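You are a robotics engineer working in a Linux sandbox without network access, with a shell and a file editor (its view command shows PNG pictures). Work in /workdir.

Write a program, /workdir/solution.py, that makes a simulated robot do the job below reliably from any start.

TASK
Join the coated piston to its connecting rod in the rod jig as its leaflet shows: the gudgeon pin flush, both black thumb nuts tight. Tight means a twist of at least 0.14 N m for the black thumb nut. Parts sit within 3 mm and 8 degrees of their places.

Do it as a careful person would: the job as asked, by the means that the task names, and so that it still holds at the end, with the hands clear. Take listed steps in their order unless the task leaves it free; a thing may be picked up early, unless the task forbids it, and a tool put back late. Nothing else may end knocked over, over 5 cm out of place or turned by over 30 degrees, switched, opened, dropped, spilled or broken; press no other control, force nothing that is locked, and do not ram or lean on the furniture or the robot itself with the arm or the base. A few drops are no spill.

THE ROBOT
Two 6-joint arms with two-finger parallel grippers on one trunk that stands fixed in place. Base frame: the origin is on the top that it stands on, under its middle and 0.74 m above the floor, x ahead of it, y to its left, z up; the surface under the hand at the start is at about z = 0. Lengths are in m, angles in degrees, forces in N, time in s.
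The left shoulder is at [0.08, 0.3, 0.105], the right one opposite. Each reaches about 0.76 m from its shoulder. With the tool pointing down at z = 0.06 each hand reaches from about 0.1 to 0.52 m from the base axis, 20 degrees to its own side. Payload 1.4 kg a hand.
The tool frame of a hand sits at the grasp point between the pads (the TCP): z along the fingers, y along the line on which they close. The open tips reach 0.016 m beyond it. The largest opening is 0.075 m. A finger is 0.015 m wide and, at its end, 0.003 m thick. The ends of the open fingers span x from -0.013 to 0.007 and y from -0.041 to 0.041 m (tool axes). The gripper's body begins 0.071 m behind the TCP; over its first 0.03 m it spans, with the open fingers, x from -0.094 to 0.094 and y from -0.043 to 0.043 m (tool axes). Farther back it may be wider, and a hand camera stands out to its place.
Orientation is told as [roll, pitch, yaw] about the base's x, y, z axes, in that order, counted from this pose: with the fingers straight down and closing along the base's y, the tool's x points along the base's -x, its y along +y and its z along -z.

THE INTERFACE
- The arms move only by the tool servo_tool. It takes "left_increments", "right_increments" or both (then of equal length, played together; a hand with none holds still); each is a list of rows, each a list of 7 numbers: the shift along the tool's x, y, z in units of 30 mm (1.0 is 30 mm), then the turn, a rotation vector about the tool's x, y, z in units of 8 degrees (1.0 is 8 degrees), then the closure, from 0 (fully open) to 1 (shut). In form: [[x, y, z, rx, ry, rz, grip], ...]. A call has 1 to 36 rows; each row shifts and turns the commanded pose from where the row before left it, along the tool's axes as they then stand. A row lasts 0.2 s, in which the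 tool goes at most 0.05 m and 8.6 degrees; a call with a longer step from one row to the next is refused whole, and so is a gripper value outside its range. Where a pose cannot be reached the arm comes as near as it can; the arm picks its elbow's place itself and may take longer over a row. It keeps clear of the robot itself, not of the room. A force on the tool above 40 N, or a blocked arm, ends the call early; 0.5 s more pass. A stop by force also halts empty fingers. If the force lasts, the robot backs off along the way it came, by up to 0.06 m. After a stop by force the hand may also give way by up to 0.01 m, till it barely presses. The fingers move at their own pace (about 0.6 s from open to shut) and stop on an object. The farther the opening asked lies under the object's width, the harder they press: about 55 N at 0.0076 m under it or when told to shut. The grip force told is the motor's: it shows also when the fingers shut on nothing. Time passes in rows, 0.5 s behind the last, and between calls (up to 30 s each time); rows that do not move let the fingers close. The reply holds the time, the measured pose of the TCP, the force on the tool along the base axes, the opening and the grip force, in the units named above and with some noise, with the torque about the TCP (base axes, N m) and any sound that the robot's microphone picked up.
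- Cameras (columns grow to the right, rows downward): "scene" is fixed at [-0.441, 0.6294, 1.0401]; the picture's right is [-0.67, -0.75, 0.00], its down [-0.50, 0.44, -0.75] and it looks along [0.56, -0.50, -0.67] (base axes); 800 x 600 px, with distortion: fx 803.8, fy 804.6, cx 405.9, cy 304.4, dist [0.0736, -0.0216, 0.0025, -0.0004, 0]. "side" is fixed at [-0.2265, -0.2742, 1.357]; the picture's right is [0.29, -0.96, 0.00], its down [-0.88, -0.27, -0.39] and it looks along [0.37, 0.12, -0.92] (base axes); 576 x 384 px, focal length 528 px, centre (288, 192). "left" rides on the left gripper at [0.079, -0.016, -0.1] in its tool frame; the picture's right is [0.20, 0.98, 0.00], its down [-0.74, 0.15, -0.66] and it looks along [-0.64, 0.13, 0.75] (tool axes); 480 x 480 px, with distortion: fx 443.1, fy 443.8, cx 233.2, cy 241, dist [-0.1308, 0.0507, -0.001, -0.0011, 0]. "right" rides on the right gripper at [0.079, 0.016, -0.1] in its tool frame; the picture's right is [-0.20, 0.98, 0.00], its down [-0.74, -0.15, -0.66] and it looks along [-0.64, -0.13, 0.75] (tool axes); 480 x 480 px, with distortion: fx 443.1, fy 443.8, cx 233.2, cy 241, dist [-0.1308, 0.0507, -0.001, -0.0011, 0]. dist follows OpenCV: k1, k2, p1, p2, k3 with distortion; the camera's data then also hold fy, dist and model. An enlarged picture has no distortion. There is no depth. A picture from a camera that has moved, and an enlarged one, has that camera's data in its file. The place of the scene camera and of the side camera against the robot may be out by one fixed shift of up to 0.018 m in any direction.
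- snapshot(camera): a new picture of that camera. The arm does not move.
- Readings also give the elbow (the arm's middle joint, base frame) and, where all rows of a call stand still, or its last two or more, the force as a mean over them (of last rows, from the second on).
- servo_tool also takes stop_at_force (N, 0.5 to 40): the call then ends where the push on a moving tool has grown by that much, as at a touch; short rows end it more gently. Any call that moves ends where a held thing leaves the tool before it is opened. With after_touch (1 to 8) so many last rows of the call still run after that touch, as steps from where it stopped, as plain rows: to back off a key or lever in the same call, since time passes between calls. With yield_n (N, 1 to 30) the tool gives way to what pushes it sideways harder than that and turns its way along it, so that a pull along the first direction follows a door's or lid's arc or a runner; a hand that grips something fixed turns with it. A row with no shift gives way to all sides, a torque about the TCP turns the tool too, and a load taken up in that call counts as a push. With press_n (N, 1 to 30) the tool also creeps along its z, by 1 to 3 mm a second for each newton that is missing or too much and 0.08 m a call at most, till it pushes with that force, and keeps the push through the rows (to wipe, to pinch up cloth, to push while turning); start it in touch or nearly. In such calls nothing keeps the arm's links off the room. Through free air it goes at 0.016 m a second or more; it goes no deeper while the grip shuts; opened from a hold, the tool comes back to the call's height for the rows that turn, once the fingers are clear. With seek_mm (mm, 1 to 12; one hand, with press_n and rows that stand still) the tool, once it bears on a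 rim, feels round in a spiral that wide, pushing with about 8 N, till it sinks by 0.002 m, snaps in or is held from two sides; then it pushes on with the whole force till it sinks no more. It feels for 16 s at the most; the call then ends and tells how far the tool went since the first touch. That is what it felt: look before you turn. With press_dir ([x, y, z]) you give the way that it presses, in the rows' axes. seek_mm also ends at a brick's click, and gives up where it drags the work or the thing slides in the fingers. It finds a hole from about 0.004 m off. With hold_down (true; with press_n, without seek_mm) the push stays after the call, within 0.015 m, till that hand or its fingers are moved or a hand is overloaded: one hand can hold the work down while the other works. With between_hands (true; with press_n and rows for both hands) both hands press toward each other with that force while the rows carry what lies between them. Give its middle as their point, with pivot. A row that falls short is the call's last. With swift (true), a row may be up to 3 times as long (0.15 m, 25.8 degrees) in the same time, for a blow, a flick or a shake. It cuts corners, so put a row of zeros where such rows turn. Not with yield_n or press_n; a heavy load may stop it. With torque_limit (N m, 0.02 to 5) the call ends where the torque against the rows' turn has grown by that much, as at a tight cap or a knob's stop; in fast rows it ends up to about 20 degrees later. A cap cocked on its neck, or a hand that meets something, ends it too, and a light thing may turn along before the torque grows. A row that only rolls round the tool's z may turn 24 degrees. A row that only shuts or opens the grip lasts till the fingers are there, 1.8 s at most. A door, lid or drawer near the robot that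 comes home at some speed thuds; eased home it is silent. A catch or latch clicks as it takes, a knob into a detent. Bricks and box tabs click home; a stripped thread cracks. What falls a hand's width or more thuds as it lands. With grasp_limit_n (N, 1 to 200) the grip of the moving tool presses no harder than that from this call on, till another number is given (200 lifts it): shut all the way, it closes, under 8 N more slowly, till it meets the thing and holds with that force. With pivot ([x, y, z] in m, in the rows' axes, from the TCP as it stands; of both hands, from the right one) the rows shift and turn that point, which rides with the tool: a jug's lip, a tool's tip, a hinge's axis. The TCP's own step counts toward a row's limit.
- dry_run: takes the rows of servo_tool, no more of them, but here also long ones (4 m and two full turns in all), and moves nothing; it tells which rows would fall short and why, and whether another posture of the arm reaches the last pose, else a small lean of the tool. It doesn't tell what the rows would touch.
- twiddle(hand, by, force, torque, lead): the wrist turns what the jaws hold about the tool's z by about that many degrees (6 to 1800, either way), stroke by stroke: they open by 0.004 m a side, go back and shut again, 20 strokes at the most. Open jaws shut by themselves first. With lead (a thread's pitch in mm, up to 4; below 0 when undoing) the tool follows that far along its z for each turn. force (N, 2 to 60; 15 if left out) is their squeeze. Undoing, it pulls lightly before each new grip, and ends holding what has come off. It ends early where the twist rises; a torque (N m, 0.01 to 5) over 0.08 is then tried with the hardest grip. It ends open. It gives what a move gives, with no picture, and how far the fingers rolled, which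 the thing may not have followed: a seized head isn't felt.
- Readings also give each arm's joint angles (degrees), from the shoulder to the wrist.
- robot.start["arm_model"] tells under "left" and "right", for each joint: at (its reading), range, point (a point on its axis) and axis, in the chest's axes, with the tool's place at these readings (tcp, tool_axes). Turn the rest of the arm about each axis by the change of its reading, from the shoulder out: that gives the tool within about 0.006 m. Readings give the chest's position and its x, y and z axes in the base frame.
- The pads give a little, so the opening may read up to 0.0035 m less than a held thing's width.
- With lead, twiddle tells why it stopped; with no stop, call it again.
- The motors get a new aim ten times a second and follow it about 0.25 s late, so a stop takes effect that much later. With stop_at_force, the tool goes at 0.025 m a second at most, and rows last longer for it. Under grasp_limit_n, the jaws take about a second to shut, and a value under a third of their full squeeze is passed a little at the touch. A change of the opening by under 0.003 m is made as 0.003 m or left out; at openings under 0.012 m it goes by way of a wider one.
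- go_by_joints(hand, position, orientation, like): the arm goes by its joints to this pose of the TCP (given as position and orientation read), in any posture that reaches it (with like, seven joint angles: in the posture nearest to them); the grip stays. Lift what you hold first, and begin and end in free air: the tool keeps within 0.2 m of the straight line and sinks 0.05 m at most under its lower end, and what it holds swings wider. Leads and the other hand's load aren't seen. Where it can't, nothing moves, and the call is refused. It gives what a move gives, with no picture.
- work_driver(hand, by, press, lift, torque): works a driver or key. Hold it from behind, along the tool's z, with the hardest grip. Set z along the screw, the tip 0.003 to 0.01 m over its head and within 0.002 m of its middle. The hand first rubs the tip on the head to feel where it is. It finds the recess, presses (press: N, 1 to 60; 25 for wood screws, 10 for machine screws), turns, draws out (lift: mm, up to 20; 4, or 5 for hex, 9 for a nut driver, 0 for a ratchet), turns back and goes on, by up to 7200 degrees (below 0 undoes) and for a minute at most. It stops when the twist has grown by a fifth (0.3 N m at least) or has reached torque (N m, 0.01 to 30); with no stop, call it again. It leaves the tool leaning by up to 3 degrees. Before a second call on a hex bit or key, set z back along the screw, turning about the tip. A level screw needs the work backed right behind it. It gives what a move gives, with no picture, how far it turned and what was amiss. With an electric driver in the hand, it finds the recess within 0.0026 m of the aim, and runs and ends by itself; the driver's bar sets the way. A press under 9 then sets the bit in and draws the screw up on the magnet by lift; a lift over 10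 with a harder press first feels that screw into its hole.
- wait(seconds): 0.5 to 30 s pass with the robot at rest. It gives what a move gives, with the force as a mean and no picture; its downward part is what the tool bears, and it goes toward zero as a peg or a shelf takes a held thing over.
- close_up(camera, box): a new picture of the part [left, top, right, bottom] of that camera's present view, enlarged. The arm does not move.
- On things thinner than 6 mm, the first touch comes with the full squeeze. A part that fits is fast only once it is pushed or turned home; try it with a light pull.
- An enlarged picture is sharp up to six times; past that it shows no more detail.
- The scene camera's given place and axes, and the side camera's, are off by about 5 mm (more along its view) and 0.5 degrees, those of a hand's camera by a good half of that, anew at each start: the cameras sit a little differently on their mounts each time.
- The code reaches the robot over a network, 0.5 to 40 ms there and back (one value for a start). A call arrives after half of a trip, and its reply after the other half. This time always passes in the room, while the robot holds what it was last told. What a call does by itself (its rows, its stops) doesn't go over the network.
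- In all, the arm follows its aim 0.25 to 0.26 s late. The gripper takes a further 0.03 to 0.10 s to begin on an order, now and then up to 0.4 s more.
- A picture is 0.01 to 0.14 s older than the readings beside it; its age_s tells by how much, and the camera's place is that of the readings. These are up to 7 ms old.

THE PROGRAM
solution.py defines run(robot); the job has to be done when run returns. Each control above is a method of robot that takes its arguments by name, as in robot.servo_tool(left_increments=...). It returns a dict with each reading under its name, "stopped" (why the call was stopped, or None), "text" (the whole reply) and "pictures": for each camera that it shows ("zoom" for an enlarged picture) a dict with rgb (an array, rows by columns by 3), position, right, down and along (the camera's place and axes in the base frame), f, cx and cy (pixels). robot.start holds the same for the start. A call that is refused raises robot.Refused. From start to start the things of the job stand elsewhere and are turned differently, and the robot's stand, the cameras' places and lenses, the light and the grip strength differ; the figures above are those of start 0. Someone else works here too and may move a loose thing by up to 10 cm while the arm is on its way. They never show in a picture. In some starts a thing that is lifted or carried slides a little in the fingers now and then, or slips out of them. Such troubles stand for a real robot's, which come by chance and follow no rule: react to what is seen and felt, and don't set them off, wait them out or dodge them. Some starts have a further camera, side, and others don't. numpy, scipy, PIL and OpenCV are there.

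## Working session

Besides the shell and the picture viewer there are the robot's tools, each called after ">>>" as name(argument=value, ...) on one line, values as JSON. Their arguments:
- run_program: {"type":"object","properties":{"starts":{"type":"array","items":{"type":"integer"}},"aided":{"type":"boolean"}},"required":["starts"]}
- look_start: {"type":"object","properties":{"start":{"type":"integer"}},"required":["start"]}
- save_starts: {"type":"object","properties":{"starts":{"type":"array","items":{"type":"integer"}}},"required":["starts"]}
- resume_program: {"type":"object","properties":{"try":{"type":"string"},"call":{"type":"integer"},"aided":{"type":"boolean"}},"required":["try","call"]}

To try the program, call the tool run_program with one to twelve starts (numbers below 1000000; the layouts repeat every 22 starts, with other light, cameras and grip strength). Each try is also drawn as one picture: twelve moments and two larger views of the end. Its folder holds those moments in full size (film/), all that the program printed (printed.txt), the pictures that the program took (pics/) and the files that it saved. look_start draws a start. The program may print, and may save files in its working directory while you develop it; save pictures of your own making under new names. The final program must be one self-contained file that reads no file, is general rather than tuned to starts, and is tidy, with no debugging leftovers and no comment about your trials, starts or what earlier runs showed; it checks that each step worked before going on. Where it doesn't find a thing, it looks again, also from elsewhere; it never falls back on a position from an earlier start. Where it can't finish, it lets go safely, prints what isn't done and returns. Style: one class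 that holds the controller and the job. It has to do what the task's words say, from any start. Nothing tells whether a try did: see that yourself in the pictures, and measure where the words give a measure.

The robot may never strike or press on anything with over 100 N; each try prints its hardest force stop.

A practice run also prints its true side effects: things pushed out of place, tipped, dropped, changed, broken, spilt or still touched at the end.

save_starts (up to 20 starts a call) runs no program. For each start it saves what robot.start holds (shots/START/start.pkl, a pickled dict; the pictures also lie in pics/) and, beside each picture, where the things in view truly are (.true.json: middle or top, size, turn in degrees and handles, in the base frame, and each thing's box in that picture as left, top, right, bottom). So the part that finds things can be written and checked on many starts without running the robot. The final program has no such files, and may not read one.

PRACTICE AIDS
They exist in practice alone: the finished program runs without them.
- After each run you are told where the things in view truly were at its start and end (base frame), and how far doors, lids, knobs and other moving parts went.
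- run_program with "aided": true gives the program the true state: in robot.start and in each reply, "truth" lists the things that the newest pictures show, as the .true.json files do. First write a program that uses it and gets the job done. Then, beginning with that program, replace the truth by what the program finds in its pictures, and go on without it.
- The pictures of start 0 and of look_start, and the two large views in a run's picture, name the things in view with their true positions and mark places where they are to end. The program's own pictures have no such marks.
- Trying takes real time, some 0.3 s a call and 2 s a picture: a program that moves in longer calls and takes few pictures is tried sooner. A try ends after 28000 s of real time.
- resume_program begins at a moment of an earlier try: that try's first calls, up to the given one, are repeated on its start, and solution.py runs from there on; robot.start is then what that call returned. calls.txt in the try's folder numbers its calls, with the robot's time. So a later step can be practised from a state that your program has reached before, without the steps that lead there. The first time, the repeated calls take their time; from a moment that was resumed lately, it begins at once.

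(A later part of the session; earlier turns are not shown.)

```bash
cd /workdir && cat src/b_arm.py src/b_things.py
```

```text
# ---------------------------------------------------------------- the arms

HANDS = ('left', 'right')
OTHER = {'left': 'right', 'right': 'left'}
WIDEST = 0.075
ARM_BASE = {'left': frame((0.06, 0.3, 0)), 'right': frame((0.06, -0.3, 0))}
SHOULDER, UPPER_ARM, FOREARM, WRIST = np.array([[20, 0, 105], [0, 0, 264], [245, 0, 60], [74, 0, 0]]) * MM
FLANGE_TO_TOOL = frame((166.3 * MM, 0, -44 * MM), rotation(90 * DEG * EY))
JOINT_AXES = (2, 1, 1, 1, 2, 0)
JOINT_LOW = np.array([-147, -87, -87, -88, -87, -117]) * DEG
JOINT_HIGH = np.array([147, 117, 84, 88, 87, 117]) * DEG
LEVERS = np.array([0.35, 0.4, 0.35, 0.25, 0.18, 0.13])

# The joints' friction: how far they trail when they move, how large a pulse breaks them loose (the first and the last
# rebound from pulses), how much of the excess they then go and how unevenly. The first joint has some backlash, which
# a slight push keeps on one side.
LAG = np.array([0.4, 1.05, 1.0, 0.7, 0.6, 0.55]) * DEG
BREAKS = np.array([0, 1.45, 1.3, 0.9, 0.7, 0]) * DEG
PULSE_GAIN = 0.45
JUMPS = np.array([0.25, 0.17, 0.17, 0.12, 0.06, 0.4]) * DEG
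BACKLASH = np.array([0.15, 0, 0, 0, 0, 0]) * DEG
PRELOAD = np.array([0.2, 0, 0, 0, 0, 0]) * DEG
JOINT_SETS = np.array(list(product((0, 1), repeat=6)))[1:]

BACK_OFF, LIFT, PICK_GAP, RELEASE_GAP = np.array([45, 40, 5, 3]) * MM
FINE_WEIGHTS = np.array([1, 1, 1, 0.03, 0.03, 0.03])

# What sightings teach about an arm: its joints' offsets and their play, its base's shift and its camera's mount.
OFFSETS, PLAY, SHIFT, MOUNT = slice(0, 6), slice(6, 12), slice(12, 15), slice(15, 21)
ARM_DOUBT = np.r_[np.array([2, 1, 1, 4, 1.5, 1.5]) * DEG, [0.25 * DEG] * 6, 0.02, 0.02, 0.001, [0.4 * MM] * 3, [0.3 * DEG] * 3]
PARKED = np.array([0, -15, -5, 80, 0, 0]) * DEG


def link_frames(base, joints):
    """The frames of the six links and of the tool, for any array of joint angles."""
    joints = np.asarray(joints)
    pose, frames = base, []
    for k, origin in enumerate((np.zeros(3), SHOULDER, UPPER_ARM, FOREARM, WRIST, np.zeros(3))):
        step = np.tile(frame(origin), joints.shape[:-1] + (1, 1))
        a, b = (JOINT_AXES[k] + 1) % 3, (JOINT_AXES[k] + 2) % 3
        step[..., a, a] = step[..., b, b] = np.cos(joints[..., k])
        step[..., b, a] = np.sin(joints[..., k])
        step[..., a, b] = -step[..., b, a]
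        pose = pose @ step
        frames.append(pose)
    return frames + [pose @ FLANGE_TO_TOOL]


def forward(base, joints):
    return link_frames(base, joints)[-1]


def backward(base, tools):
    """The joint angles, elbow up, for any array of tool poses; not numbers where out of reach."""
    flange = inverse(base) @ tools @ inverse(FLANGE_TO_TOOL)
    x, y, z = np.moveaxis(flange[..., :3, 3], -1, 0)
    turn = np.arctan2(y, x)
    cos, sin = np.cos(turn)[..., None], np.sin(turn)[..., None]
    ahead = cos * flange[..., 0, :3] + sin * flange[..., 1, :3]
    aside = cos * flange[..., 1, :3] - sin * flange[..., 0, :3]
    pitch = np.arctan2(-flange[..., 2, 0], ahead[..., 0])
    out = np.hypot(x, y) - SHOULDER[0] - WRIST[0] * np.cos(pitch)
    up = z - SHOULDER[2] + WRIST[0] * np.sin(pitch)
    upper, fore, span = UPPER_ARM[2], np.linalg.norm(FOREARM), np.hypot(out, up)
    with np.errstate(invalid='ignore'):
        shoulder = np.arctan2(out, up) - np.arccos((span ** 2 + upper ** 2 - fore ** 2) / (2 * span * upper))
    slope = np.arctan2(upper * np.cos(shoulder) - up, out - upper * np.sin(shoulder))
    slope += np.arctan2(FOREARM[2], FOREARM[0])
    return np.stack([turn, shoulder, slope - shoulder, pitch - slope, np.arcsin(np.clip(aside[..., 0], -1, 1)),
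                     np.arctan2(-aside[..., 2], aside[..., 1])], axis=-1)


def joint_margin(joints):
    """Degrees to the nearest end of a joint's range; a stretched elbow counts as one."""
    margins = np.minimum(joints - JOINT_LOW, JOINT_HIGH - joints) / DEG
    return np.nan_to_num(np.minimum(margins.min(-1), joints[..., 2] / DEG + 60), nan=-99)


def joint_effects(base, joints, point):
    """How a point of the hand moves and turns for each joint: a column of six for each."""
    frames = link_frames(base, joints)
    axes = np.array([frames[k][:3, JOINT_AXES[k]] for k in range(6)])
    return np.c_[np.cross(axes, point - np.array([each[:3, 3] for each in frames[:6]])), axes].T


def read_tool(readings, hand):
    axes = Rotation.from_euler('xyz', readings[hand + '_orientation'], degrees=True).as_matrix()
    return frame(readings[hand + '_position'], axes @ DOWN)


def read_joints(readings, hand):
    """The joint angles that agree best with their own rounded readings and with those of the tool's pose."""
    side = 1 if hand == 'right' else -1
    joints = (np.delete(readings[hand + '_joint angles'], 2) - [0, 0, 90, 0, 90, 0]) * [side, 1, 1, 1, -side, side] * DEG
    tool, noise = forward(ARM_BASE[hand], joints), spread(0.1, 0.04)
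    effects = joint_effects(ARM_BASE[hand], joints, tool[:3, 3]) / noise[:, None]
    gap = gap_at(tool[:3, 3], tool, read_tool(readings, hand)) / noise
    return joints + np.linalg.solve(effects.T @ effects + np.eye(6) / (0.032 * DEG) ** 2, effects.T @ gap)


def steadiest_move(effects, gap):
    """The move that closes a gap, given in tolerances, with those joints whose jumps disturb it least."""
    options = effects * JOINT_SETS[:, None]
    normal = options.swapaxes(1, 2) @ options + np.eye(6) / (4 * DEG) ** 2
    moves = np.linalg.solve(normal, options.swapaxes(1, 2) @ gap[:, None])
    left = np.linalg.norm(gap - (options @ moves)[..., 0], axis=1)
    noise = JOINT_SETS * (JUMPS + 0.25 * np.abs(moves[..., 0])) * np.linalg.norm(effects, axis=0)
    return moves[np.argmin(np.sum(noise ** 2, axis=1) + left ** 2 + 100 * np.maximum(left - 0.7, 0)), :, 0]


def backed(tools, length):
    """Tool poses drawn back: straight up, unless they lean far."""
    moved = np.array(tools)
    moved[..., :3, 3] += length * np.where(tools[..., 2:3, 2] < -0.89, EZ, -tools[..., :3, 2])
    return moved


def joint_steps(start, goal, length):
    """Joint angles from start to goal, in steps that move the hand by about a length."""
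    count = int(np.abs((goal - start) * LEVERS).sum() / length) + 1
    return np.linspace(start, goal, count + 1)[1:]


# ---------------------------------------------------------------- the things of the job

PLATE, CUP_FLOOR, BORE, ROD_LENGTH, CAP_BLOCK = 12.0, 2.1, 30.0, 75.0, 16.0
STUD, STUD_LENGTH = 28.45, 29.8


def jig_mesh():
    solids = [block(-75, 75, -59.5, 59.5, 0, PLATE), tube(29.8, 34.3, PLATE, PLATE + 3, sides=48)]
    for a in (1, -1):
        solids.append(block(a * 38.2, a * 49.2, -13.4, 13.4, PLATE, PLATE + 94))
        for b in (1, -1):
            lip = [(8.6, 76.3), (13.4, 76.3), (13.4, 94.5), (10.85, 94.5), (8.6, 90.7)]
            solids += [prism([(b * y, PLATE + z) for y, z in lip], a * 33.4, a * 38.2, 'x'),
                       tube(2, 4.95, PLATE, PLATE + 1.8, at=(a * 63.3, b * 48.2, 0), sides=16)]
    return mesh(*solids)


def piston_mesh():
    profile = [(0, 0), (26, 0), (26, 19.1), (26, 19.4), (26, 42), (26, 42.3), (26, 46.9), (24.2, 46.9), (24.2, 44),
               (21.2, 42), (21.2, 8), (0, 8)]
    points, faces = lathe(profile, sides=48)
    flat = np.isin(np.arange(len(points)) % len(profile), (3, 4))
    points[flat, 1] = np.clip(points[flat, 1], -24 * MM, 24 * MM)
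    solids = [(points, faces)]
    for a in (1, -1):
        solids += [block(-12.85, 12.85, a * 8.45, a * 20, 8, 41.4), tube(0, 8.5, a * 8.4, a * 24.05, axis='y', at=(0, 0, BORE))]
    return mesh(*solids)


def rod_mesh():
    solids = [tube(8.7, 11.8, -7.55, 7.55, axis='y'), prism([(-6, 10), (6, 10), (11.3, 54), (-11.3, 54)], -1, 1),
              tube(16.9, 23.4, -7.9, 7.9, axis='y', at=(0, 0, ROD_LENGTH), arc=(180, 360))]
    for a in (1, -1):
        solids += [prism([(a * 6.95, 9), (a * 12.3, 54), (a * 9.4, 54), (a * 4.2, 10)], -5.7, 5.7),
                   block(a * 18, a * 37.5, -7.3, 7.3, ROD_LENGTH - 22.2, ROD_LENGTH - 0.05),
                   tube(0, 2.4, ROD_LENGTH - 1, ROD_LENGTH + STUD_LENGTH, at=(a * STUD, 0, 0), sides=16)]
    return mesh(*solids)


def cap_mesh():
    solids = [tube(17.1, 22.7, -7.95, 7.95, axis='y', arc=(0, 180))]
    for a in (1, -1):
        solids += [block(a * 20.8, a * 37.5, -7.8, 7.8, 0.05, CAP_BLOCK),
                   tube(0, 3.1, 1, CAP_BLOCK + 0.05, at=(a * STUD, 0, 0), sides=16)]
    return mesh(*solids)


def flanged(inner, outer, rim, inside, outside):
    return [(inner, -outside), (rim, -outside), (rim, -inside), (outer, -inside),
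            (outer, inside), (rim, inside), (rim, outside), (inner, outside)]


JIG = jig_mesh()
POSTS = mesh(block(33, 50, -14, 14, 0, 107), block(-50, -33, -14, 14, 0, 107))
SHAPES = dict(
    cup=mesh(lathe([(0, 0), (29.6, 0), (29.6, 13.7), (27.1, 13.7), (27.1, CUP_FLOOR), (0, CUP_FLOOR)], sides=48)),
    piston=piston_mesh(),
    rod=rod_mesh(),
    pin=mesh(lathe([(4.6, -25), (6.85, -25), (8.05, -23.3), (8.05, 23.3), (6.85, 25), (4.6, 25)], axis='y')),
    shell=mesh(lathe(flanged(14, 16.75, 19.85, 8.5, 10.6), axis='y', arc=(180, 360))),
    spool=mesh(lathe(flanged(0, 13.8, 16.35, 11.35, 15.5), axis='y')),
    cap=cap_mesh(),
    nut=mesh(lathe([(2.9, 0), (5.1, 0), (5.1, 8.8), (10.1, 8.8), (10.1, 18.8), (9.25, 19.9), (2.9, 19.9)])))

UPRIGHT, OVERTURNED, ON_FACE = np.eye(4), turned(EY, 180), turned(EX, 90)
FLAT, LEANING = np.array([0.01, 0.01, 0.01, 0.03, 0.03, 0.2]), np.array([0.01, 0.01, 0.01, 0.2, 0.2, 0.2])

# The turns that leave a part the same.
TWO_WAYS = np.array([UPRIGHT, turned(EZ, 180)])
ROUND_Z = np.array([turned(EZ, angle) for angle in range(0, 360, 15)])
ROUND_Y = np.array([way @ turned(EY, angle) for way in TWO_WAYS for angle in range(0, 360, 10)])

# For each kind of part: its colour, its symmetry, the turns that it usually and rarely lies in, how flat it lies,
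# the squeeze that it is held with (N) and where it can be held: a point (mm), the fingers' line and the width.
KINDS = dict(
    cup=Record(colour='red', alike=ROUND_Z, rests=[UPRIGHT], rare=[OVERTURNED], slack=FLAT, squeeze=10,
               grips=[((0, 0, 12), EY, 59)]),
    piston=Record(colour='grey', alike=TWO_WAYS, rests=[UPRIGHT], rare=[], slack=FLAT, squeeze=30,
                  grips=[((0, 0, 43), (x, 1, 0), 52) for x in (-0.6, 0, 0.6)]),
    rod=Record(colour='grey', alike=TWO_WAYS, rests=[ON_FACE], rare=[], slack=FLAT, squeeze=50,
               grips=[((0, 0, z), EX, 23) for z in (30, 36, 42)] + [((0, 0, 93), EX, 62)]),
    pin=Record(colour='white', alike=ROUND_Y, rests=[UPRIGHT], rare=[ON_FACE], slack=LEANING, squeeze=40,
               grips=[((0, 18, 0), EX, 16)]),
    shell=Record(colour='copper', alike=TWO_WAYS, rests=[UPRIGHT, OVERTURNED], rare=[ON_FACE], slack=LEANING, squeeze=14,
                 grips=[((x, 0, z), EY, 21) for x, z in ((0, -18), (9, -15), (15.5, -7))]),
    spool=Record(colour='white', alike=ROUND_Y, rests=[UPRIGHT], rare=[ON_FACE], slack=LEANING, squeeze=14,
                 grips=[((0, 0, 0), EY, 31)]),
    cap=Record(colour='grey', alike=TWO_WAYS, rests=[UPRIGHT], rare=[ON_FACE], slack=FLAT, squeeze=35,
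               grips=[((x, 0, z), EY, 16) for x, z in ((0, 21), (28, 11))]),
    nut=Record(colour='black', alike=ROUND_Z, rests=[UPRIGHT], rare=[OVERTURNED, ON_FACE], slack=LEANING, squeeze=20,
               grips=[((0, 0, 15), EY, 20)]))
PARTS = ('cup', 'piston', 'rod', 'shell', 'shell', 'spool', 'cap', 'pin', 'nut', 'nut')


def step(name, kind, mate, place, way=EZ, run=0, gates=(), drop=0, fit=(0.4, 0.4, 0.8), turn=0.7):
    return Record(name=name, kind=kind, mate=mate, place=place, way=way, run=run * MM, gates=np.array(gates) * MM,
                  drop=drop * MM, fit=spread(np.array(fit), np.array(turn)))


def above(height, aside=0):
    return frame((aside * MM, 0, height * MM))


# The leaflet's steps. A part's place is given in the axes of its mate. It comes in along a way (the run, mm), is lined
# up at the gates (mm short of its place), where it meets a close fit, and is let go the drop (mm) short of its place.
STEPS = [step('cup', 'cup', 'jig', above(PLATE), run=102, gates=[4.5]),
         step('piston', 'piston', 'cup', above(CUP_FLOOR), run=100, gates=[13.5]),
         step('rod', 'rod', 'piston', above(BORE), run=60, gates=[25, 11.5]),
         step('gudgeon pin', 'pin', 'piston', above(BORE), way=EY, run=65, gates=[51], drop=20),
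         step('lower shell', 'shell', 'rod', above(ROD_LENGTH), run=56, gates=[12]),
         step('journal', 'spool', 'lower shell', UPRIGHT, run=52, gates=[10]),
         step('upper shell', 'shell', 'journal', OVERTURNED, run=38, gates=[10], drop=5),
         step('cap', 'cap', 'rod', above(ROD_LENGTH), run=42, gates=[31.5, 12], drop=6),
         step('near nut', 'nut', 'rod', above(ROD_LENGTH + CAP_BLOCK, -STUD), run=22, gates=[15.5]),
         step('far nut', 'nut', 'rod', above(ROD_LENGTH + CAP_BLOCK, STUD), run=22, gates=[15.5])]


def on_table(shape, turn, spot=(0, 0), height=0.0):
    """The pose of a shape that lies in some turn with its middle over a spot."""
    middle = carry(turn, shape.middle)
    return frame((spot[0] - middle[0], spot[1] - middle[1], height - carry(turn, shape.points)[:, 2].min())) @ turn


def pinch_width(shape, tool):
    """The opening at which the fingers meet a shape, with 2 mm to spare round them."""
    x, y, z = carry(inverse(tool), cloud(shape, 2 * MM)).T
    depth, back, front = (np.array(FINGER)[::-1, :3] * MM).T
    inside = np.min([x - np.interp(z, depth, back), np.interp(z, depth, front) - x, depth[-1] - z], axis=0)
    return 2 * np.abs(y[inside > -2 * MM]).max() if z.min() > -0.055 else np.inf


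@cache
def grasps(kind):
    """The ways to hold a kind of part: the tool's poses in its axes, the widths and how good each hold is."""
    found, tried = [], set()
    for (point, line, width), side in product(KINDS[kind].grips, (1, -1)):
        y = side * unit(np.array(line, float))
        level = frame(np.array(point) * MM, np.c_[np.cross(y, -EZ), y, -EZ])
        for tilt in range(0, 360, 5):
            centred = level @ turned(EY, tilt)
            alike = [tuple(each.ravel()) for each in (KINDS[kind].alike @ centred).round(4)]
            if alike[0] in tried:
                continue
            tried.update(alike)
            for bite, back in product((2, 3.5, 5, 7, 11), (0, 3)):
                tool = centred @ frame((back * MM, 0, (bite - FINGER[0][0]) * MM))
                pinch = pinch_width(SHAPES[kind], tool)
                if pinch < (width + 3) * MM:
                    found.append((tool, pinch, np.interp(bite, (2, 5, 11), (2, 6, 7)) + 0.05 * back * (bite - 4)))
    return Record(**dict(zip(('tools', 'widths', 'merits'), map(np.array, zip(*found)))))


# What else stands on the bench: the leaflet and the tray, and in the jig's axes the trolley, the wall and other work.
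LEAFLET = mesh(prism([(0, 0), (148, 260), (150, 260), (2, 0)], -208, 208))
TRAY_HEIGHT = 7
TRAY = mesh(block(-35.5, 35.5, -101.5, 101.5, 0, TRAY_HEIGHT))
FURNITURE = mesh(block(-400, 380, -600, -348, -20, 130), block(370, 380, -600, 750, 0, 600),
                 block(-130, 175, 345, 600, 0, 50), prism([(175, 0), (370, 0), (323, 260)], 350, 750))
LEAFLET_ZONE = mesh(prism([(175, 0), (370, 0), (323, 260)], -350, 350))
WORK_AREA = mesh(block(-280, 230, -345, 335, 0, 45))
```

```bash
cd /workdir && cat src/f_move.py src/i_hands.py
```

```text
# ---------------------------------------------------------------- the job

class Trouble(Exception):
    """A step did not work."""


class PistonJob:
    def __init__(self, robot):
        self.robot = robot
        self.rng = np.random.default_rng(0)
        self.doubt = np.zeros((0, 0))
        self.arms = {hand: Record(slot=self.allot(ARM_DOUBT), errors=np.zeros(21), base=ARM_BASE[hand], command=None,
                                  grip=0.0, load=None, hold=None, sag=np.zeros(6), sides=np.zeros(6),
                                  breaks=np.array([BREAKS, BREAKS]))
                     for hand in HANDS}
        self.fixed_cameras = {camera: Record(slot=self.allot([0.015] * 3 + [0.7 * DEG] * 3), fix=np.eye(4))
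                              for camera in robot.start['pictures'] if camera not in HANDS}
        self.jig = Record(slot=self.allot([0] * 6), kind='jig', shape=JIG, pose=None)
        self.parts = [Record(slot=self.allot([0] * 6), kind=kind, shape=SHAPES[kind], pose=None) for kind in PARTS]
        self.placed = {'jig': self.jig}
        self.room, self.wood, self.lenses = {}, {}, {}
        self.note(robot.start)
        for hand, arm in self.arms.items():
            arm.sighted = arm.read
            arm.given_mount = arm.mount = self.find_mount(hand)

    # ------------------------------------------------------------ readings and rows

    def note(self, reply):
        self.readings = reply
        for hand, arm in self.arms.items():
            arm.read = read_joints(reply, hand)
            arm.opening = reply[hand + '_grip_width']
            if arm.load:
                arm.load.pose = self.tool(hand) @ arm.hold
        return reply

    def joints(self, hand):
        return self.arms[hand].read + self.offsets(hand)

    def offsets(self, hand):
        arm = self.arms[hand]
        return arm.errors[OFFSETS] + arm.errors[PLAY] - BACKLASH * arm.sides

    def margin(self, hand, joints):
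        return joint_margin(joints - self.offsets(hand))

    def tool(self, hand):
        return forward(self.arms[hand].base, self.joints(hand))

    def anchor(self, hand):
        """Makes sure that the commanded pose, from which rows count, is known."""
        arm = self.arms[hand]
        if arm.command is None:
            aim = np.clip(arm.read, JOINT_LOW, JOINT_HIGH)
            tool = forward(ARM_BASE[hand], aim)
            orientation = Rotation.from_matrix(tool[:3, :3] @ DOWN).as_euler('xyz', degrees=True)
            self.note(self.robot.go_by_joints(hand=hand, position=tool[:3, 3].tolist(), orientation=orientation.tolist(),
                                              like=list(self.readings[hand + '_joint angles'])))
            arm.command = aim

    def rows(self, hand, start, aims):
        tools = forward(ARM_BASE[hand], np.array([start, *aims]))
        steps = inverse(tools[:-1]) @ tools[1:]
        return [[*(step[:3, 3] / 0.03).tolist(), *(rotation_vector(step) / DEG / 8).tolist(), self.arms[hand].grip]
                for step in steps]

    def play(self, hand, aims, **options):
        """Sends the arm through joint aims, given as readings; tells whether it ran them all."""
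        arm = self.arms[hand]
        self.anchor(hand)
        path = [arm.command]
        for aim in np.clip(aims, JOINT_LOW, JOINT_HIGH):
            step = np.abs(self.rows(hand, path[-1], [aim])[0][:6])
            count = int(max(np.linalg.norm(step[:3]) / 1.5, np.linalg.norm(step[3:]))) + 1
            path += list(np.linspace(path[-1], aim, count + 1)[1:])
        for first in range(1, len(path), 36):
            aims = path[first:first + 36]
            reply = self.note(self.robot.servo_tool(**{hand + '_increments': self.rows(hand, arm.command, aims)}, **options))
            arm.command = aims[-1]
            if reply['stopped'] or any('out of reach' in key for key in reply):
                print('The %s arm was stopped: %s' % (hand, reply['stopped'] or 'out of reach'))
                arm.command = None
                return False
        return True

    def glide(self, hand, path, free=True):
        """Follows a row of joint angles, leading each joint by its friction; in free air it learns how they sag."""
        arm, aims = self.arms[hand], []
        last = self.joints(hand)
        for joints in path:
            moving = np.abs(joints - last) > 0.08 * DEG
            arm.sides, last = np.where(moving, np.sign(joints - last), arm.sides), np.where(moving, joints, last)
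            trailing = np.abs(path[-1] - last) > 0.08 * DEG
            aims.append(joints - self.offsets(hand) + arm.sag + arm.sides * np.where(moving | trailing, LAG, PRELOAD))
        goal = path[-1] - self.offsets(hand)
        if not self.play(hand, [*aims, aims[-1], aims[-1], goal + arm.sag + arm.sides * PRELOAD]):
            return False
        arm.sag[1:5] += (0.35 * free * moving * np.clip(goal - arm.read, -DEG, DEG))[1:5]
        return True

    def pulse(self, hand, wanted):
        """Breaks some joints loose for one small step, and learns from it how large a pulse that takes."""
        arm = self.arms[hand]
        self.anchor(hand)
        before, sign, which = arm.read, np.sign(wanted), ((wanted < 0).astype(int), np.arange(6))
        rest = np.where(BREAKS, before + arm.sag, arm.command)
        done = self.play(hand, [rest + sign * arm.breaks[which] + wanted / PULSE_GAIN, rest + wanted / 2])
        moved = sign * (arm.read - before)
        least = np.where(moved < 0.04 * DEG, 0.1, -0.15) * BREAKS
        change = np.clip(0.5 * (np.abs(wanted) - moved) / PULSE_GAIN, least, 0.3 * BREAKS)
        arm.breaks[which] = np.clip(arm.breaks[which] + change * np.abs(sign), 0, 2.5 * BREAKS)
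        return done

    def error(self, hand, goal, point, tolerance):
        """How far a point of the tool is from where a pose has it, in tolerances along and about the jig's axes."""
        return self.scales(tolerance) @ gap_at(point, self.tool(hand), goal)

    def scales(self, tolerance):
        return block_diag(*[self.jig.pose[:3, :3].T] * 2) / tolerance[:, None]

    def settle(self, hand, goal, point, tolerance, tries=20):
        """Brings the tool to a pose by pulses; tells whether it got there."""
        for _ in range(tries):
            gap = self.error(hand, goal, point, tolerance)
            if np.linalg.norm(gap) < 1:
                return True
            wanted = steadiest_move(self.scales(tolerance) @ joint_effects(self.arms[hand].base, self.joints(hand), point), gap)
            if np.abs(wanted).max() > DEG or np.abs(wanted[BREAKS == 0]).max() > 0.15 * DEG:
                self.glide(hand, [self.joints(hand) + wanted * (np.abs(wanted) > BREAKS / 3)], False)
            else:
                self.pulse(hand, wanted * (BREAKS > 0))
        return False

    def straight(self, hand, goal, length):
        """Tool poses on the straight line to a goal, about a length apart."""
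        start = self.tool(hand)
        twist = pose_twist(inverse(start) @ goal)
        count = int(np.linalg.norm(twist * FINE_WEIGHTS) / length) + 1
        return np.array([start @ twist_pose(twist * k / count) for k in range(1, count + 1)])

    def shift(self, hand, goal, length=4 * MM, free=True):
        """Glides on a straight line to a pose of the tool, about a length a row."""
        path = backward(self.arms[hand].base, self.straight(hand, goal, length))
        return (self.margin(hand, path) > -3).all() and self.glide(hand, path, free)

    def set_grip(self, hand, opening, **options):
        arm = self.arms[hand]
        self.anchor(hand)
        arm.grip = float(np.clip(1 - opening / WIDEST, 0, 1))
        self.play(hand, [arm.command] * 3, **options)

    # ------------------------------------------------------------ keeping clear

    def bodies(self, hand):
        arm = self.arms[hand]
        return arm_bodies(hand, arm.base, self.joints(hand), arm.opening)

    def trunk(self):
        shift = np.mean([arm.errors[SHIFT] for arm in self.arms.values()], axis=0)
        return [(MAST, frame(shift))] + [(BASE_PLATE, arm.base) for arm in self.arms.values()]

    def things(self, *without):
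        """The jig and the parts, as far as they have been found, as bodies."""
        return [(thing.shape, thing.pose) for thing in [self.jig, *self.parts]
                if thing.pose is not None and not any(thing is other for other in without)]

    def obstacles(self, hand, limit=0.03, without=None, others=None):
        """The distance field of what a hand has to keep from; others stand for the other arm."""
        near = [*self.room.values(), *self.trunk(), *self.things(self.arms[hand].load, without)]
        far = self.bodies(OTHER[hand]) if others is None else others
        return distance_field(np.r_[body_points(near, 2 * MM), body_points(far, 10 * MM)], limit)

    def clearance(self, hand, joints, obstacles, opening, close=False):
        """For each set of joint angles, how far the arm keeps from obstacles, the table and itself.

        Close to the work, the fingers are taken more exactly and may come nearer to the table, and the load is left out."""
        arm = self.arms[hand]
        frames = link_frames(arm.base, np.nan_to_num(joints))
        bodies = hand_bodies(np.eye(4), opening) + [(CAMERA_BODY[hand], np.eye(4))]
        bodies += [(arm.load.shape, arm.hold)] if arm.load and not close else []
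        hand_points = body_points(bodies, (14 - 5 * close) * MM)
        if close:
            tips = body_points(bodies[:2], 3 * MM)
            hand_points = np.r_[hand_points, tips[tips[:, 2] > -5 * MM]]
        points = np.concatenate([carry(frames[-1], hand_points)] + [carry(frames[k], LINK_POINTS[k]) for k in LINK_POINTS], axis=1)
        room = [obstacles(points).min(1), points[..., 2].min(1) + close * 2.5 * MM,
                np.linalg.norm(frames[4][:, :2, 3] - arm.base[:2, 3], axis=1) - 0.07]
        for link, length, radius in ((0, 0.14, 0.06), (1, 0.29, 0.055)):
            local = carry(inverse(frames[link]) @ frames[-1], body_points(bodies, 0.03))
            local[..., 2] -= np.clip(local[..., 2], 0, length)
            room.append(np.linalg.norm(local, axis=2).min(1) - radius)
        return np.min(room, axis=0)

    def route(self, hand, goal, margin):
        """A clear way through the air to some joint angles, as joint angles in short steps, or None."""
        start, opening, obstacles = self.joints(hand), self.arms[hand].opening, self.obstacles(hand)
        ends = np.array([start, goal])
        tight = 0.8 * self.clearance(hand, ends, obstacles, opening) - MM

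        def clear(joints):
            away = np.abs((joints[:, None] - ends) * LEVERS).sum(2)
            needed = np.minimum((tight + 0.1 * away).min(1), margin)
            return (self.clearance(hand, joints, obstacles, opening) >= needed)

        nodes, refused = ends, []
        for spread in (0, 8, 15, 25, 40):
            shares = self.rng.choice([0, 0, 0.25, 0.5, 0.75, 1, 1], (4 * spread, 1))
            lifts = self.rng.uniform(0, 1, (4 * spread, 6)) * [0, -1.5, -1, 1, 0, 0]
            new = start + shares * (goal - start) + spread * DEG * (lifts + self.rng.normal(0, 0.5, lifts.shape))
            new = new[self.margin(hand, new) > 2]
            nodes = np.r_[nodes, new[clear(new)]] if len(new) else nodes
            lengths = np.linalg.norm((nodes[:, None] - nodes) * LEVERS, axis=2) + 0.01
            for _ in range(60):
                for a, b in refused:
                    lengths[a, b] = lengths[b, a] = 0
                before = dijkstra(lengths, indices=1, return_predecessors=True)[1]
                if before[0] < 0:
                    break
                legs, a = {}, 0
                while a != 1:
                    legs[a, before[a]] = joint_steps(nodes[a], nodes[before[a]], 0.02)
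                    a = before[a]
                blocked = [leg for leg, steps in legs.items() if not clear(steps).all()]
                if not blocked:
                    return np.concatenate([joint_steps(nodes[a], nodes[b], 0.06) for a, b in legs])
                refused += blocked
        return None

    def travel(self, hand, goal):
        if np.abs(goal - self.joints(hand)).max() < 1.5 * DEG:
            return True
        for margin in (0.025, 0.025, 0.015, 0.008):
            path = self.route(hand, goal, margin)
            if path is not None and self.glide(hand, path):
                return True
        return False

    def viewpoints(self, hand, point, distances, elevations, count=1500, others=None):
        """Joint angles from which the hand's camera has a point in clear view, above the fingers."""
        arm = self.arms[hand]
        angles = np.c_[self.rng.uniform(-180, 180, count), 90 - self.rng.uniform(*elevations, count),
                       self.rng.uniform(-180, 180, count)]
        cameras = np.tile(np.eye(4), (count, 1, 1))
        cameras[:, :3, :3] = Rotation.from_euler('ZYZ', angles, degrees=True).as_matrix() @ DOWN
        cameras[:, :3, 3] = point - cameras[:, :3, 2] * self.rng.uniform(*distances, (count, 1))
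        joints = backward(arm.base, cameras @ turned(EX, -11) @ inverse(arm.mount))
        joints = joints[self.margin(hand, joints) > 5]
        return joints[self.clearance(hand, joints, self.obstacles(hand, others=others), arm.opening) > 0.025]

    # ------------------------------------------------------------ choosing a hold

    def ease(self, hand, tools):
        """How readily an arm takes some poses: far from its joints' ends and with the fingers pointing down."""
        margins = self.margin(hand, backward(self.arms[hand].base, tools))
        return np.where(margins > 3, 0.2 * np.minimum(margins, 15) - np.arccos(-tools[..., 2, 2].clip(-1, 1)), -np.inf)

    def rate(self, hand, tools, move, opening, obstacles):
        """How well a hand gets to each of some poses and away, either backing off or by a move."""
        ways = [tools, frame(move) @ tools, backed(tools, BACK_OFF), frame(move / 2) @ tools, backed(tools, 0.025),
                frame(move / 5) @ tools, backed(tools, 0.01)]
        ratings, room = self.ease(hand, np.array(ways)).min(0), np.full(len(tools), np.inf)
        for way in ways:
            left = np.isfinite(ratings) & (room > 2 * MM)
            if left.any():
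                joints = backward(self.arms[hand].base, way[left])
                room[left] = np.minimum(room[left], self.clearance(hand, joints, obstacles, opening, close=True))
        return np.where(room > 2 * MM, ratings + np.minimum(0.65 * room / MM, 4), -np.inf)

    def best_hold(self, hand, part, holds, stops, least=0):
        """Of some holds on a part, the best with which a hand gets to each stop and away again, or None.

        A stop is a pose of the part, the move that it leaves by, and the fingers' gap to it there. Each hold is
        first rated as if nothing were in the way, and checked only when that puts it among the best."""
        alike, obstacles = KINDS[part.kind].alike, self.obstacles(hand, 7 * MM, part, self.parked(OTHER[hand]))
        tools = np.array([stop.pose @ alike @ holds.tools[:, None] for stop in stops])
        ratings, checked = self.ease(hand, tools) + 4, np.zeros(tools.shape[:3], bool)
        while True:
            totals = holds.merits + ratings.max(2).sum(0)
            best = np.argmax(totals)
            if totals[best] <= least:
                return None
            turns = ratings[:, best].argmax(1)
            pending = [k for k, turn in enumerate(turns) if not checked[k, best, turn]]
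            if not pending:
                return Record(hand=hand, rating=totals[best], width=holds.widths[best], tools=alike[turns] @ holds.tools[best])
            k = pending[-1]
            hopes = holds.merits[:, None] + ratings[k] + np.delete(ratings, k, axis=0).max(2).sum(0)[:, None]
            hopes[checked[k]] = -np.inf
            batch = np.argsort(-hopes, axis=None)[:100]
            batch = np.unravel_index(batch[hopes.flat[batch] > least - 1e-9], hopes.shape)
            opening = holds.widths[batch[0]].max() + 2 * stops[k].gap
            ratings[k][batch], checked[k][batch] = self.rate(hand, tools[k][batch], stops[k].move, opening, obstacles), True

    def parked(self, hand):
        return arm_bodies(hand, self.arms[hand].base, PARKED, WIDEST)

    def seat(self, step, gap=0.0):
        """Where a step's part has to go, or a gap short of that."""
        mate = self.placed[step.mate]
        axes = mate.pose if mate.kind in ('piston', 'rod') else frame(mate.pose[:3, 3], self.jig.pose[:3, :3])
        return axes @ frame(step.way * gap) @ step.place

    def pick_stop(self, part):
        return Record(pose=part.pose, move=EZ * LIFT, gap=PICK_GAP)

    def place_stop(self, step):
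        pose = self.seat(step, step.drop)
        return Record(pose=pose, move=self.seat(step, step.run)[:3, 3] - pose[:3, 3], gap=RELEASE_GAP)

    def plan(self, part, step, hands=HANDS):
        """The best hand and hold to take a part from where it lies to its place, or None."""
        holds, best = grasps(part.kind), None
        if part.kind == 'nut':
            square = (holds.tools[:, 2, 2] < -0.999) & (np.abs(holds.tools[:, 0, 3]) < MM)
            holds = Record(**{name: values[square] for name, values in vars(holds).items()})
        for hand in hands:
            least = best.rating if best else 0
            best = self.best_hold(hand, part, holds, [self.pick_stop(part), self.place_stop(step)], least) or best
        return best

    # ------------------------------------------------------------ taking a part

    def go(self, hand, tool):
        joints = backward(self.arms[hand].base, tool)
        if self.margin(hand, joints) < 0 or not self.travel(hand, joints):
            raise Trouble('the %s hand found no way' % hand)

    def look_at(self, camera, part, others=()):
        middle = carry(part.pose, part.shape.middle)
        return self.look(camera, [*others, part], middle, 2 * part.shape.radius + 0.05)[-1]

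    def pick(self, part, plan):
        """Takes a part as planned, watching it on the way in, and lifts it."""
        hand, grasp, arm = plan.hand, plan.tools[0], self.arms[plan.hand]
        self.park(OTHER[hand])
        self.set_grip(hand, plan.width + 2 * PICK_GAP)
        self.go(hand, backed(part.pose @ grasp, BACK_OFF))
        self.unsettle(part, [2, 2, 0], [0, 0, 3])
        for length in (BACK_OFF, 18 * MM, 0):
            goal = backed(part.pose @ grasp, length)
            if length < BACK_OFF:
                self.shift(hand, backed(goal, 3 * MM * (length == 0)))
                self.settle(hand, goal, goal[:3, 3], spread(1.0 if length == 0 else 2.0, 1.2))
            if not self.look_at(hand, part) and length:
                raise Trouble('the %s is not where it was' % part.kind)
        self.settle(hand, part.pose @ grasp, self.tool(hand)[:3, 3], spread(0.7, 0.8))
        self.set_grip(hand, 0, grasp_limit_n=KINDS[part.kind].squeeze)
        hold = inverse(self.tool(hand)) @ part.pose
        pinched = carry(hold, grasp[:3, 3])
        upright = rotation(np.cross(hold[:3, :3] @ grasp[:3, 1], EY))
        arm.load, arm.hold = part, frame(pinched * [1, 0, 1], upright) @ frame(-pinched) @ hold
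        arm.width = plan.width
        self.note(self.readings)
        self.unsettle(part, [1.5, 0.7, 1.5], [1.5, 3, 1.5], self.tool(hand)[:3, :3], anew=True)
        self.check_grip(hand)
        self.shift(hand, frame(EZ * LIFT) @ self.tool(hand))
        self.check_grip(hand)
        self.look_at(hand, part)

    def check_grip(self, hand):
        arm = self.arms[hand]
        if not -4.5 * MM < arm.opening - arm.width < 3 * MM:
            raise Trouble('the %s is not in the hand' % arm.load.kind)

    def release(self, hand):
        """Lets go of the load and backs off."""
        arm, part = self.arms[hand], self.arms[hand].load
        self.set_grip(hand, arm.width + 2 * RELEASE_GAP)
        arm.load = None
        self.unsettle(part, [1, 1, 2], 2, anew=True)
        self.shift(hand, backed(self.tool(hand), BACK_OFF), 3 * MM)

    # ------------------------------------------------------------ bringing a part to its place

    def aim(self, hand, step, gap):
        """The tool's pose that has the held part a gap short of its place."""
        return self.seat(step, gap) @ inverse(self.arms[hand].hold)

    def post_watcher(self, hand, step):
        """Brings the other hand's camera to where it best shows how the held part stands to its place."""
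        arm, other, part = self.arms[hand], OTHER[hand], self.arms[hand].load
        final = self.aim(hand, step, step.drop)
        tools = np.array([self.aim(hand, step, step.gates[0]), self.aim(hand, step, step.run), final, backed(final, BACK_OFF)])
        worker = [arm_bodies(hand, arm.base, joints, arm.opening) for joints in backward(arm.base, tools)]
        held, mates = (part.shape, tools[0] @ arm.hold), [(each.shape, each.pose) for each in self.placed.values()]
        point = carry(held[1], part.shape.middle)

        def information(eye, screens):
            view = imagined_view(eye, point, 2 * part.shape.radius + 0.05)
            return np.linalg.inv(blur(view, [held], screens + mates, point) + blur(view, mates, screens + [held], point))

        own = information((tools[0] @ arm.mount)[:3, 3], hand_bodies(tools[0], arm.opening))
        options = self.viewpoints(other, point, (0.19, 0.3), (0, 55), 4000, sum(worker, [held]))[:60]
        eyes = (forward(self.arms[other].base, options) @ self.arms[other].mount)[:, :3, 3]
        costs = [np.diag(np.linalg.inv(own + information(eye, worker[0]))) @ FINE_WEIGHTS ** 2 for eye in eyes]
        return any(self.travel(other, options[k]) for k in np.argsort(costs)[:4])

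    def watch(self, hand, part, cameras):
        """Sights a part and those that are in place with some cameras; tells whether any of them found it."""
        others = [each for each in self.placed.values() if each is not self.jig and each is not part]
        return any([self.look_at(camera, part, others) for camera in cameras])

    def line_up(self, hand, step, gap, tolerance):
        """Brings the held part to a gap short of its place, till the cameras show that it is there."""
        part = self.arms[hand].load
        for _ in range(6):
            self.unsettle(part, [0.3, 0.1, 0.3], [0.3, 0.5, 0.3], self.tool(hand)[:3, :3])
            self.watch(hand, part, [OTHER[hand], hand])
            goal, point = self.aim(hand, step, gap), part.pose[:3, 3]
            if np.linalg.norm(self.error(hand, goal, point, tolerance)) < 1.4:
                return True
            if np.linalg.norm(self.error(hand, goal, point, spread(5, 2.5))) > 1:
                self.shift(hand, goal, 2 * MM)
            self.settle(hand, goal, point, tolerance)
        return False

    def advance(self, hand, step, gap):
        """How far the held part has got beyond a gap short of its place."""
        return gap - carry(inverse(self.seat(step) @ inverse(step.place)), self.arms[hand].load.pose[:3, 3]) @ step.way + step.place[:3, 3] @ step.way

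    def lead_in(self, hand, step, gap, tolerance):
        """Moves the held part along its way by pulses, a few millimetres at a time; tells whether it got there."""
        arm = self.arms[hand]
        start, breaks = -self.advance(hand, step, 0), arm.breaks.copy()
        for each in np.linspace(start, gap, int(abs(start - gap) / (3.5 * MM)) + 2)[1:]:
            self.settle(hand, self.aim(hand, step, each), arm.load.pose[:3, 3], tolerance, 8)
            if self.advance(hand, step, each) < -1.5 * MM:
                break
        arm.breaks = breaks
        return self.advance(hand, step, gap) > -1.5 * MM

    def bring(self, part, plan, step):
        """Carries the held part to its place and sets it in."""
        hand, arm = plan.hand, self.arms[plan.hand]
        arm.hold = arm.hold @ plan.tools[0] @ inverse(plan.tools[1])
        self.note(self.readings)
        self.unsettle(part, [1.5, 0.5, 1.5], [1, 3, 1], self.tool(hand)[:3, :3], anew=True)
        self.go(hand, self.aim(hand, step, step.run))
        self.post_watcher(hand, step)
        self.line_up(hand, step, step.run, spread(1.5, 1.5))
        for gate, end in zip(step.gates, [*step.gates[1:], step.drop]):
            if self.advance(hand, step, gate) < -8 * MM:
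                self.shift(hand, self.aim(hand, step, gate + 4 * MM), 3 * MM)
            self.line_up(hand, step, gate, step.fit)
            self.lead_in(hand, step, max(gate - 3.4 * MM, end), 1.6 * step.fit)
            self.watch(hand, part, [OTHER[hand], hand])
            self.lead_in(hand, step, end, 2.5 * step.fit)
        self.watch(hand, part, [OTHER[hand], hand])
        self.release(hand)
        self.watch(hand, part, [OTHER[hand], hand])
        self.placed[step.name] = part

    def do(self, step):
        loose = [part for part in self.parts if part.kind == step.kind and not any(part is each for each in self.placed.values())]
        plans = [(self.plan(part, step), part) for part in loose if part.pose is not None]
        plan, part = max((each for each in plans if each[0]), key=lambda each: each[0].rating)
        self.pick(part, plan)
        self.bring(part, plan, step)
```

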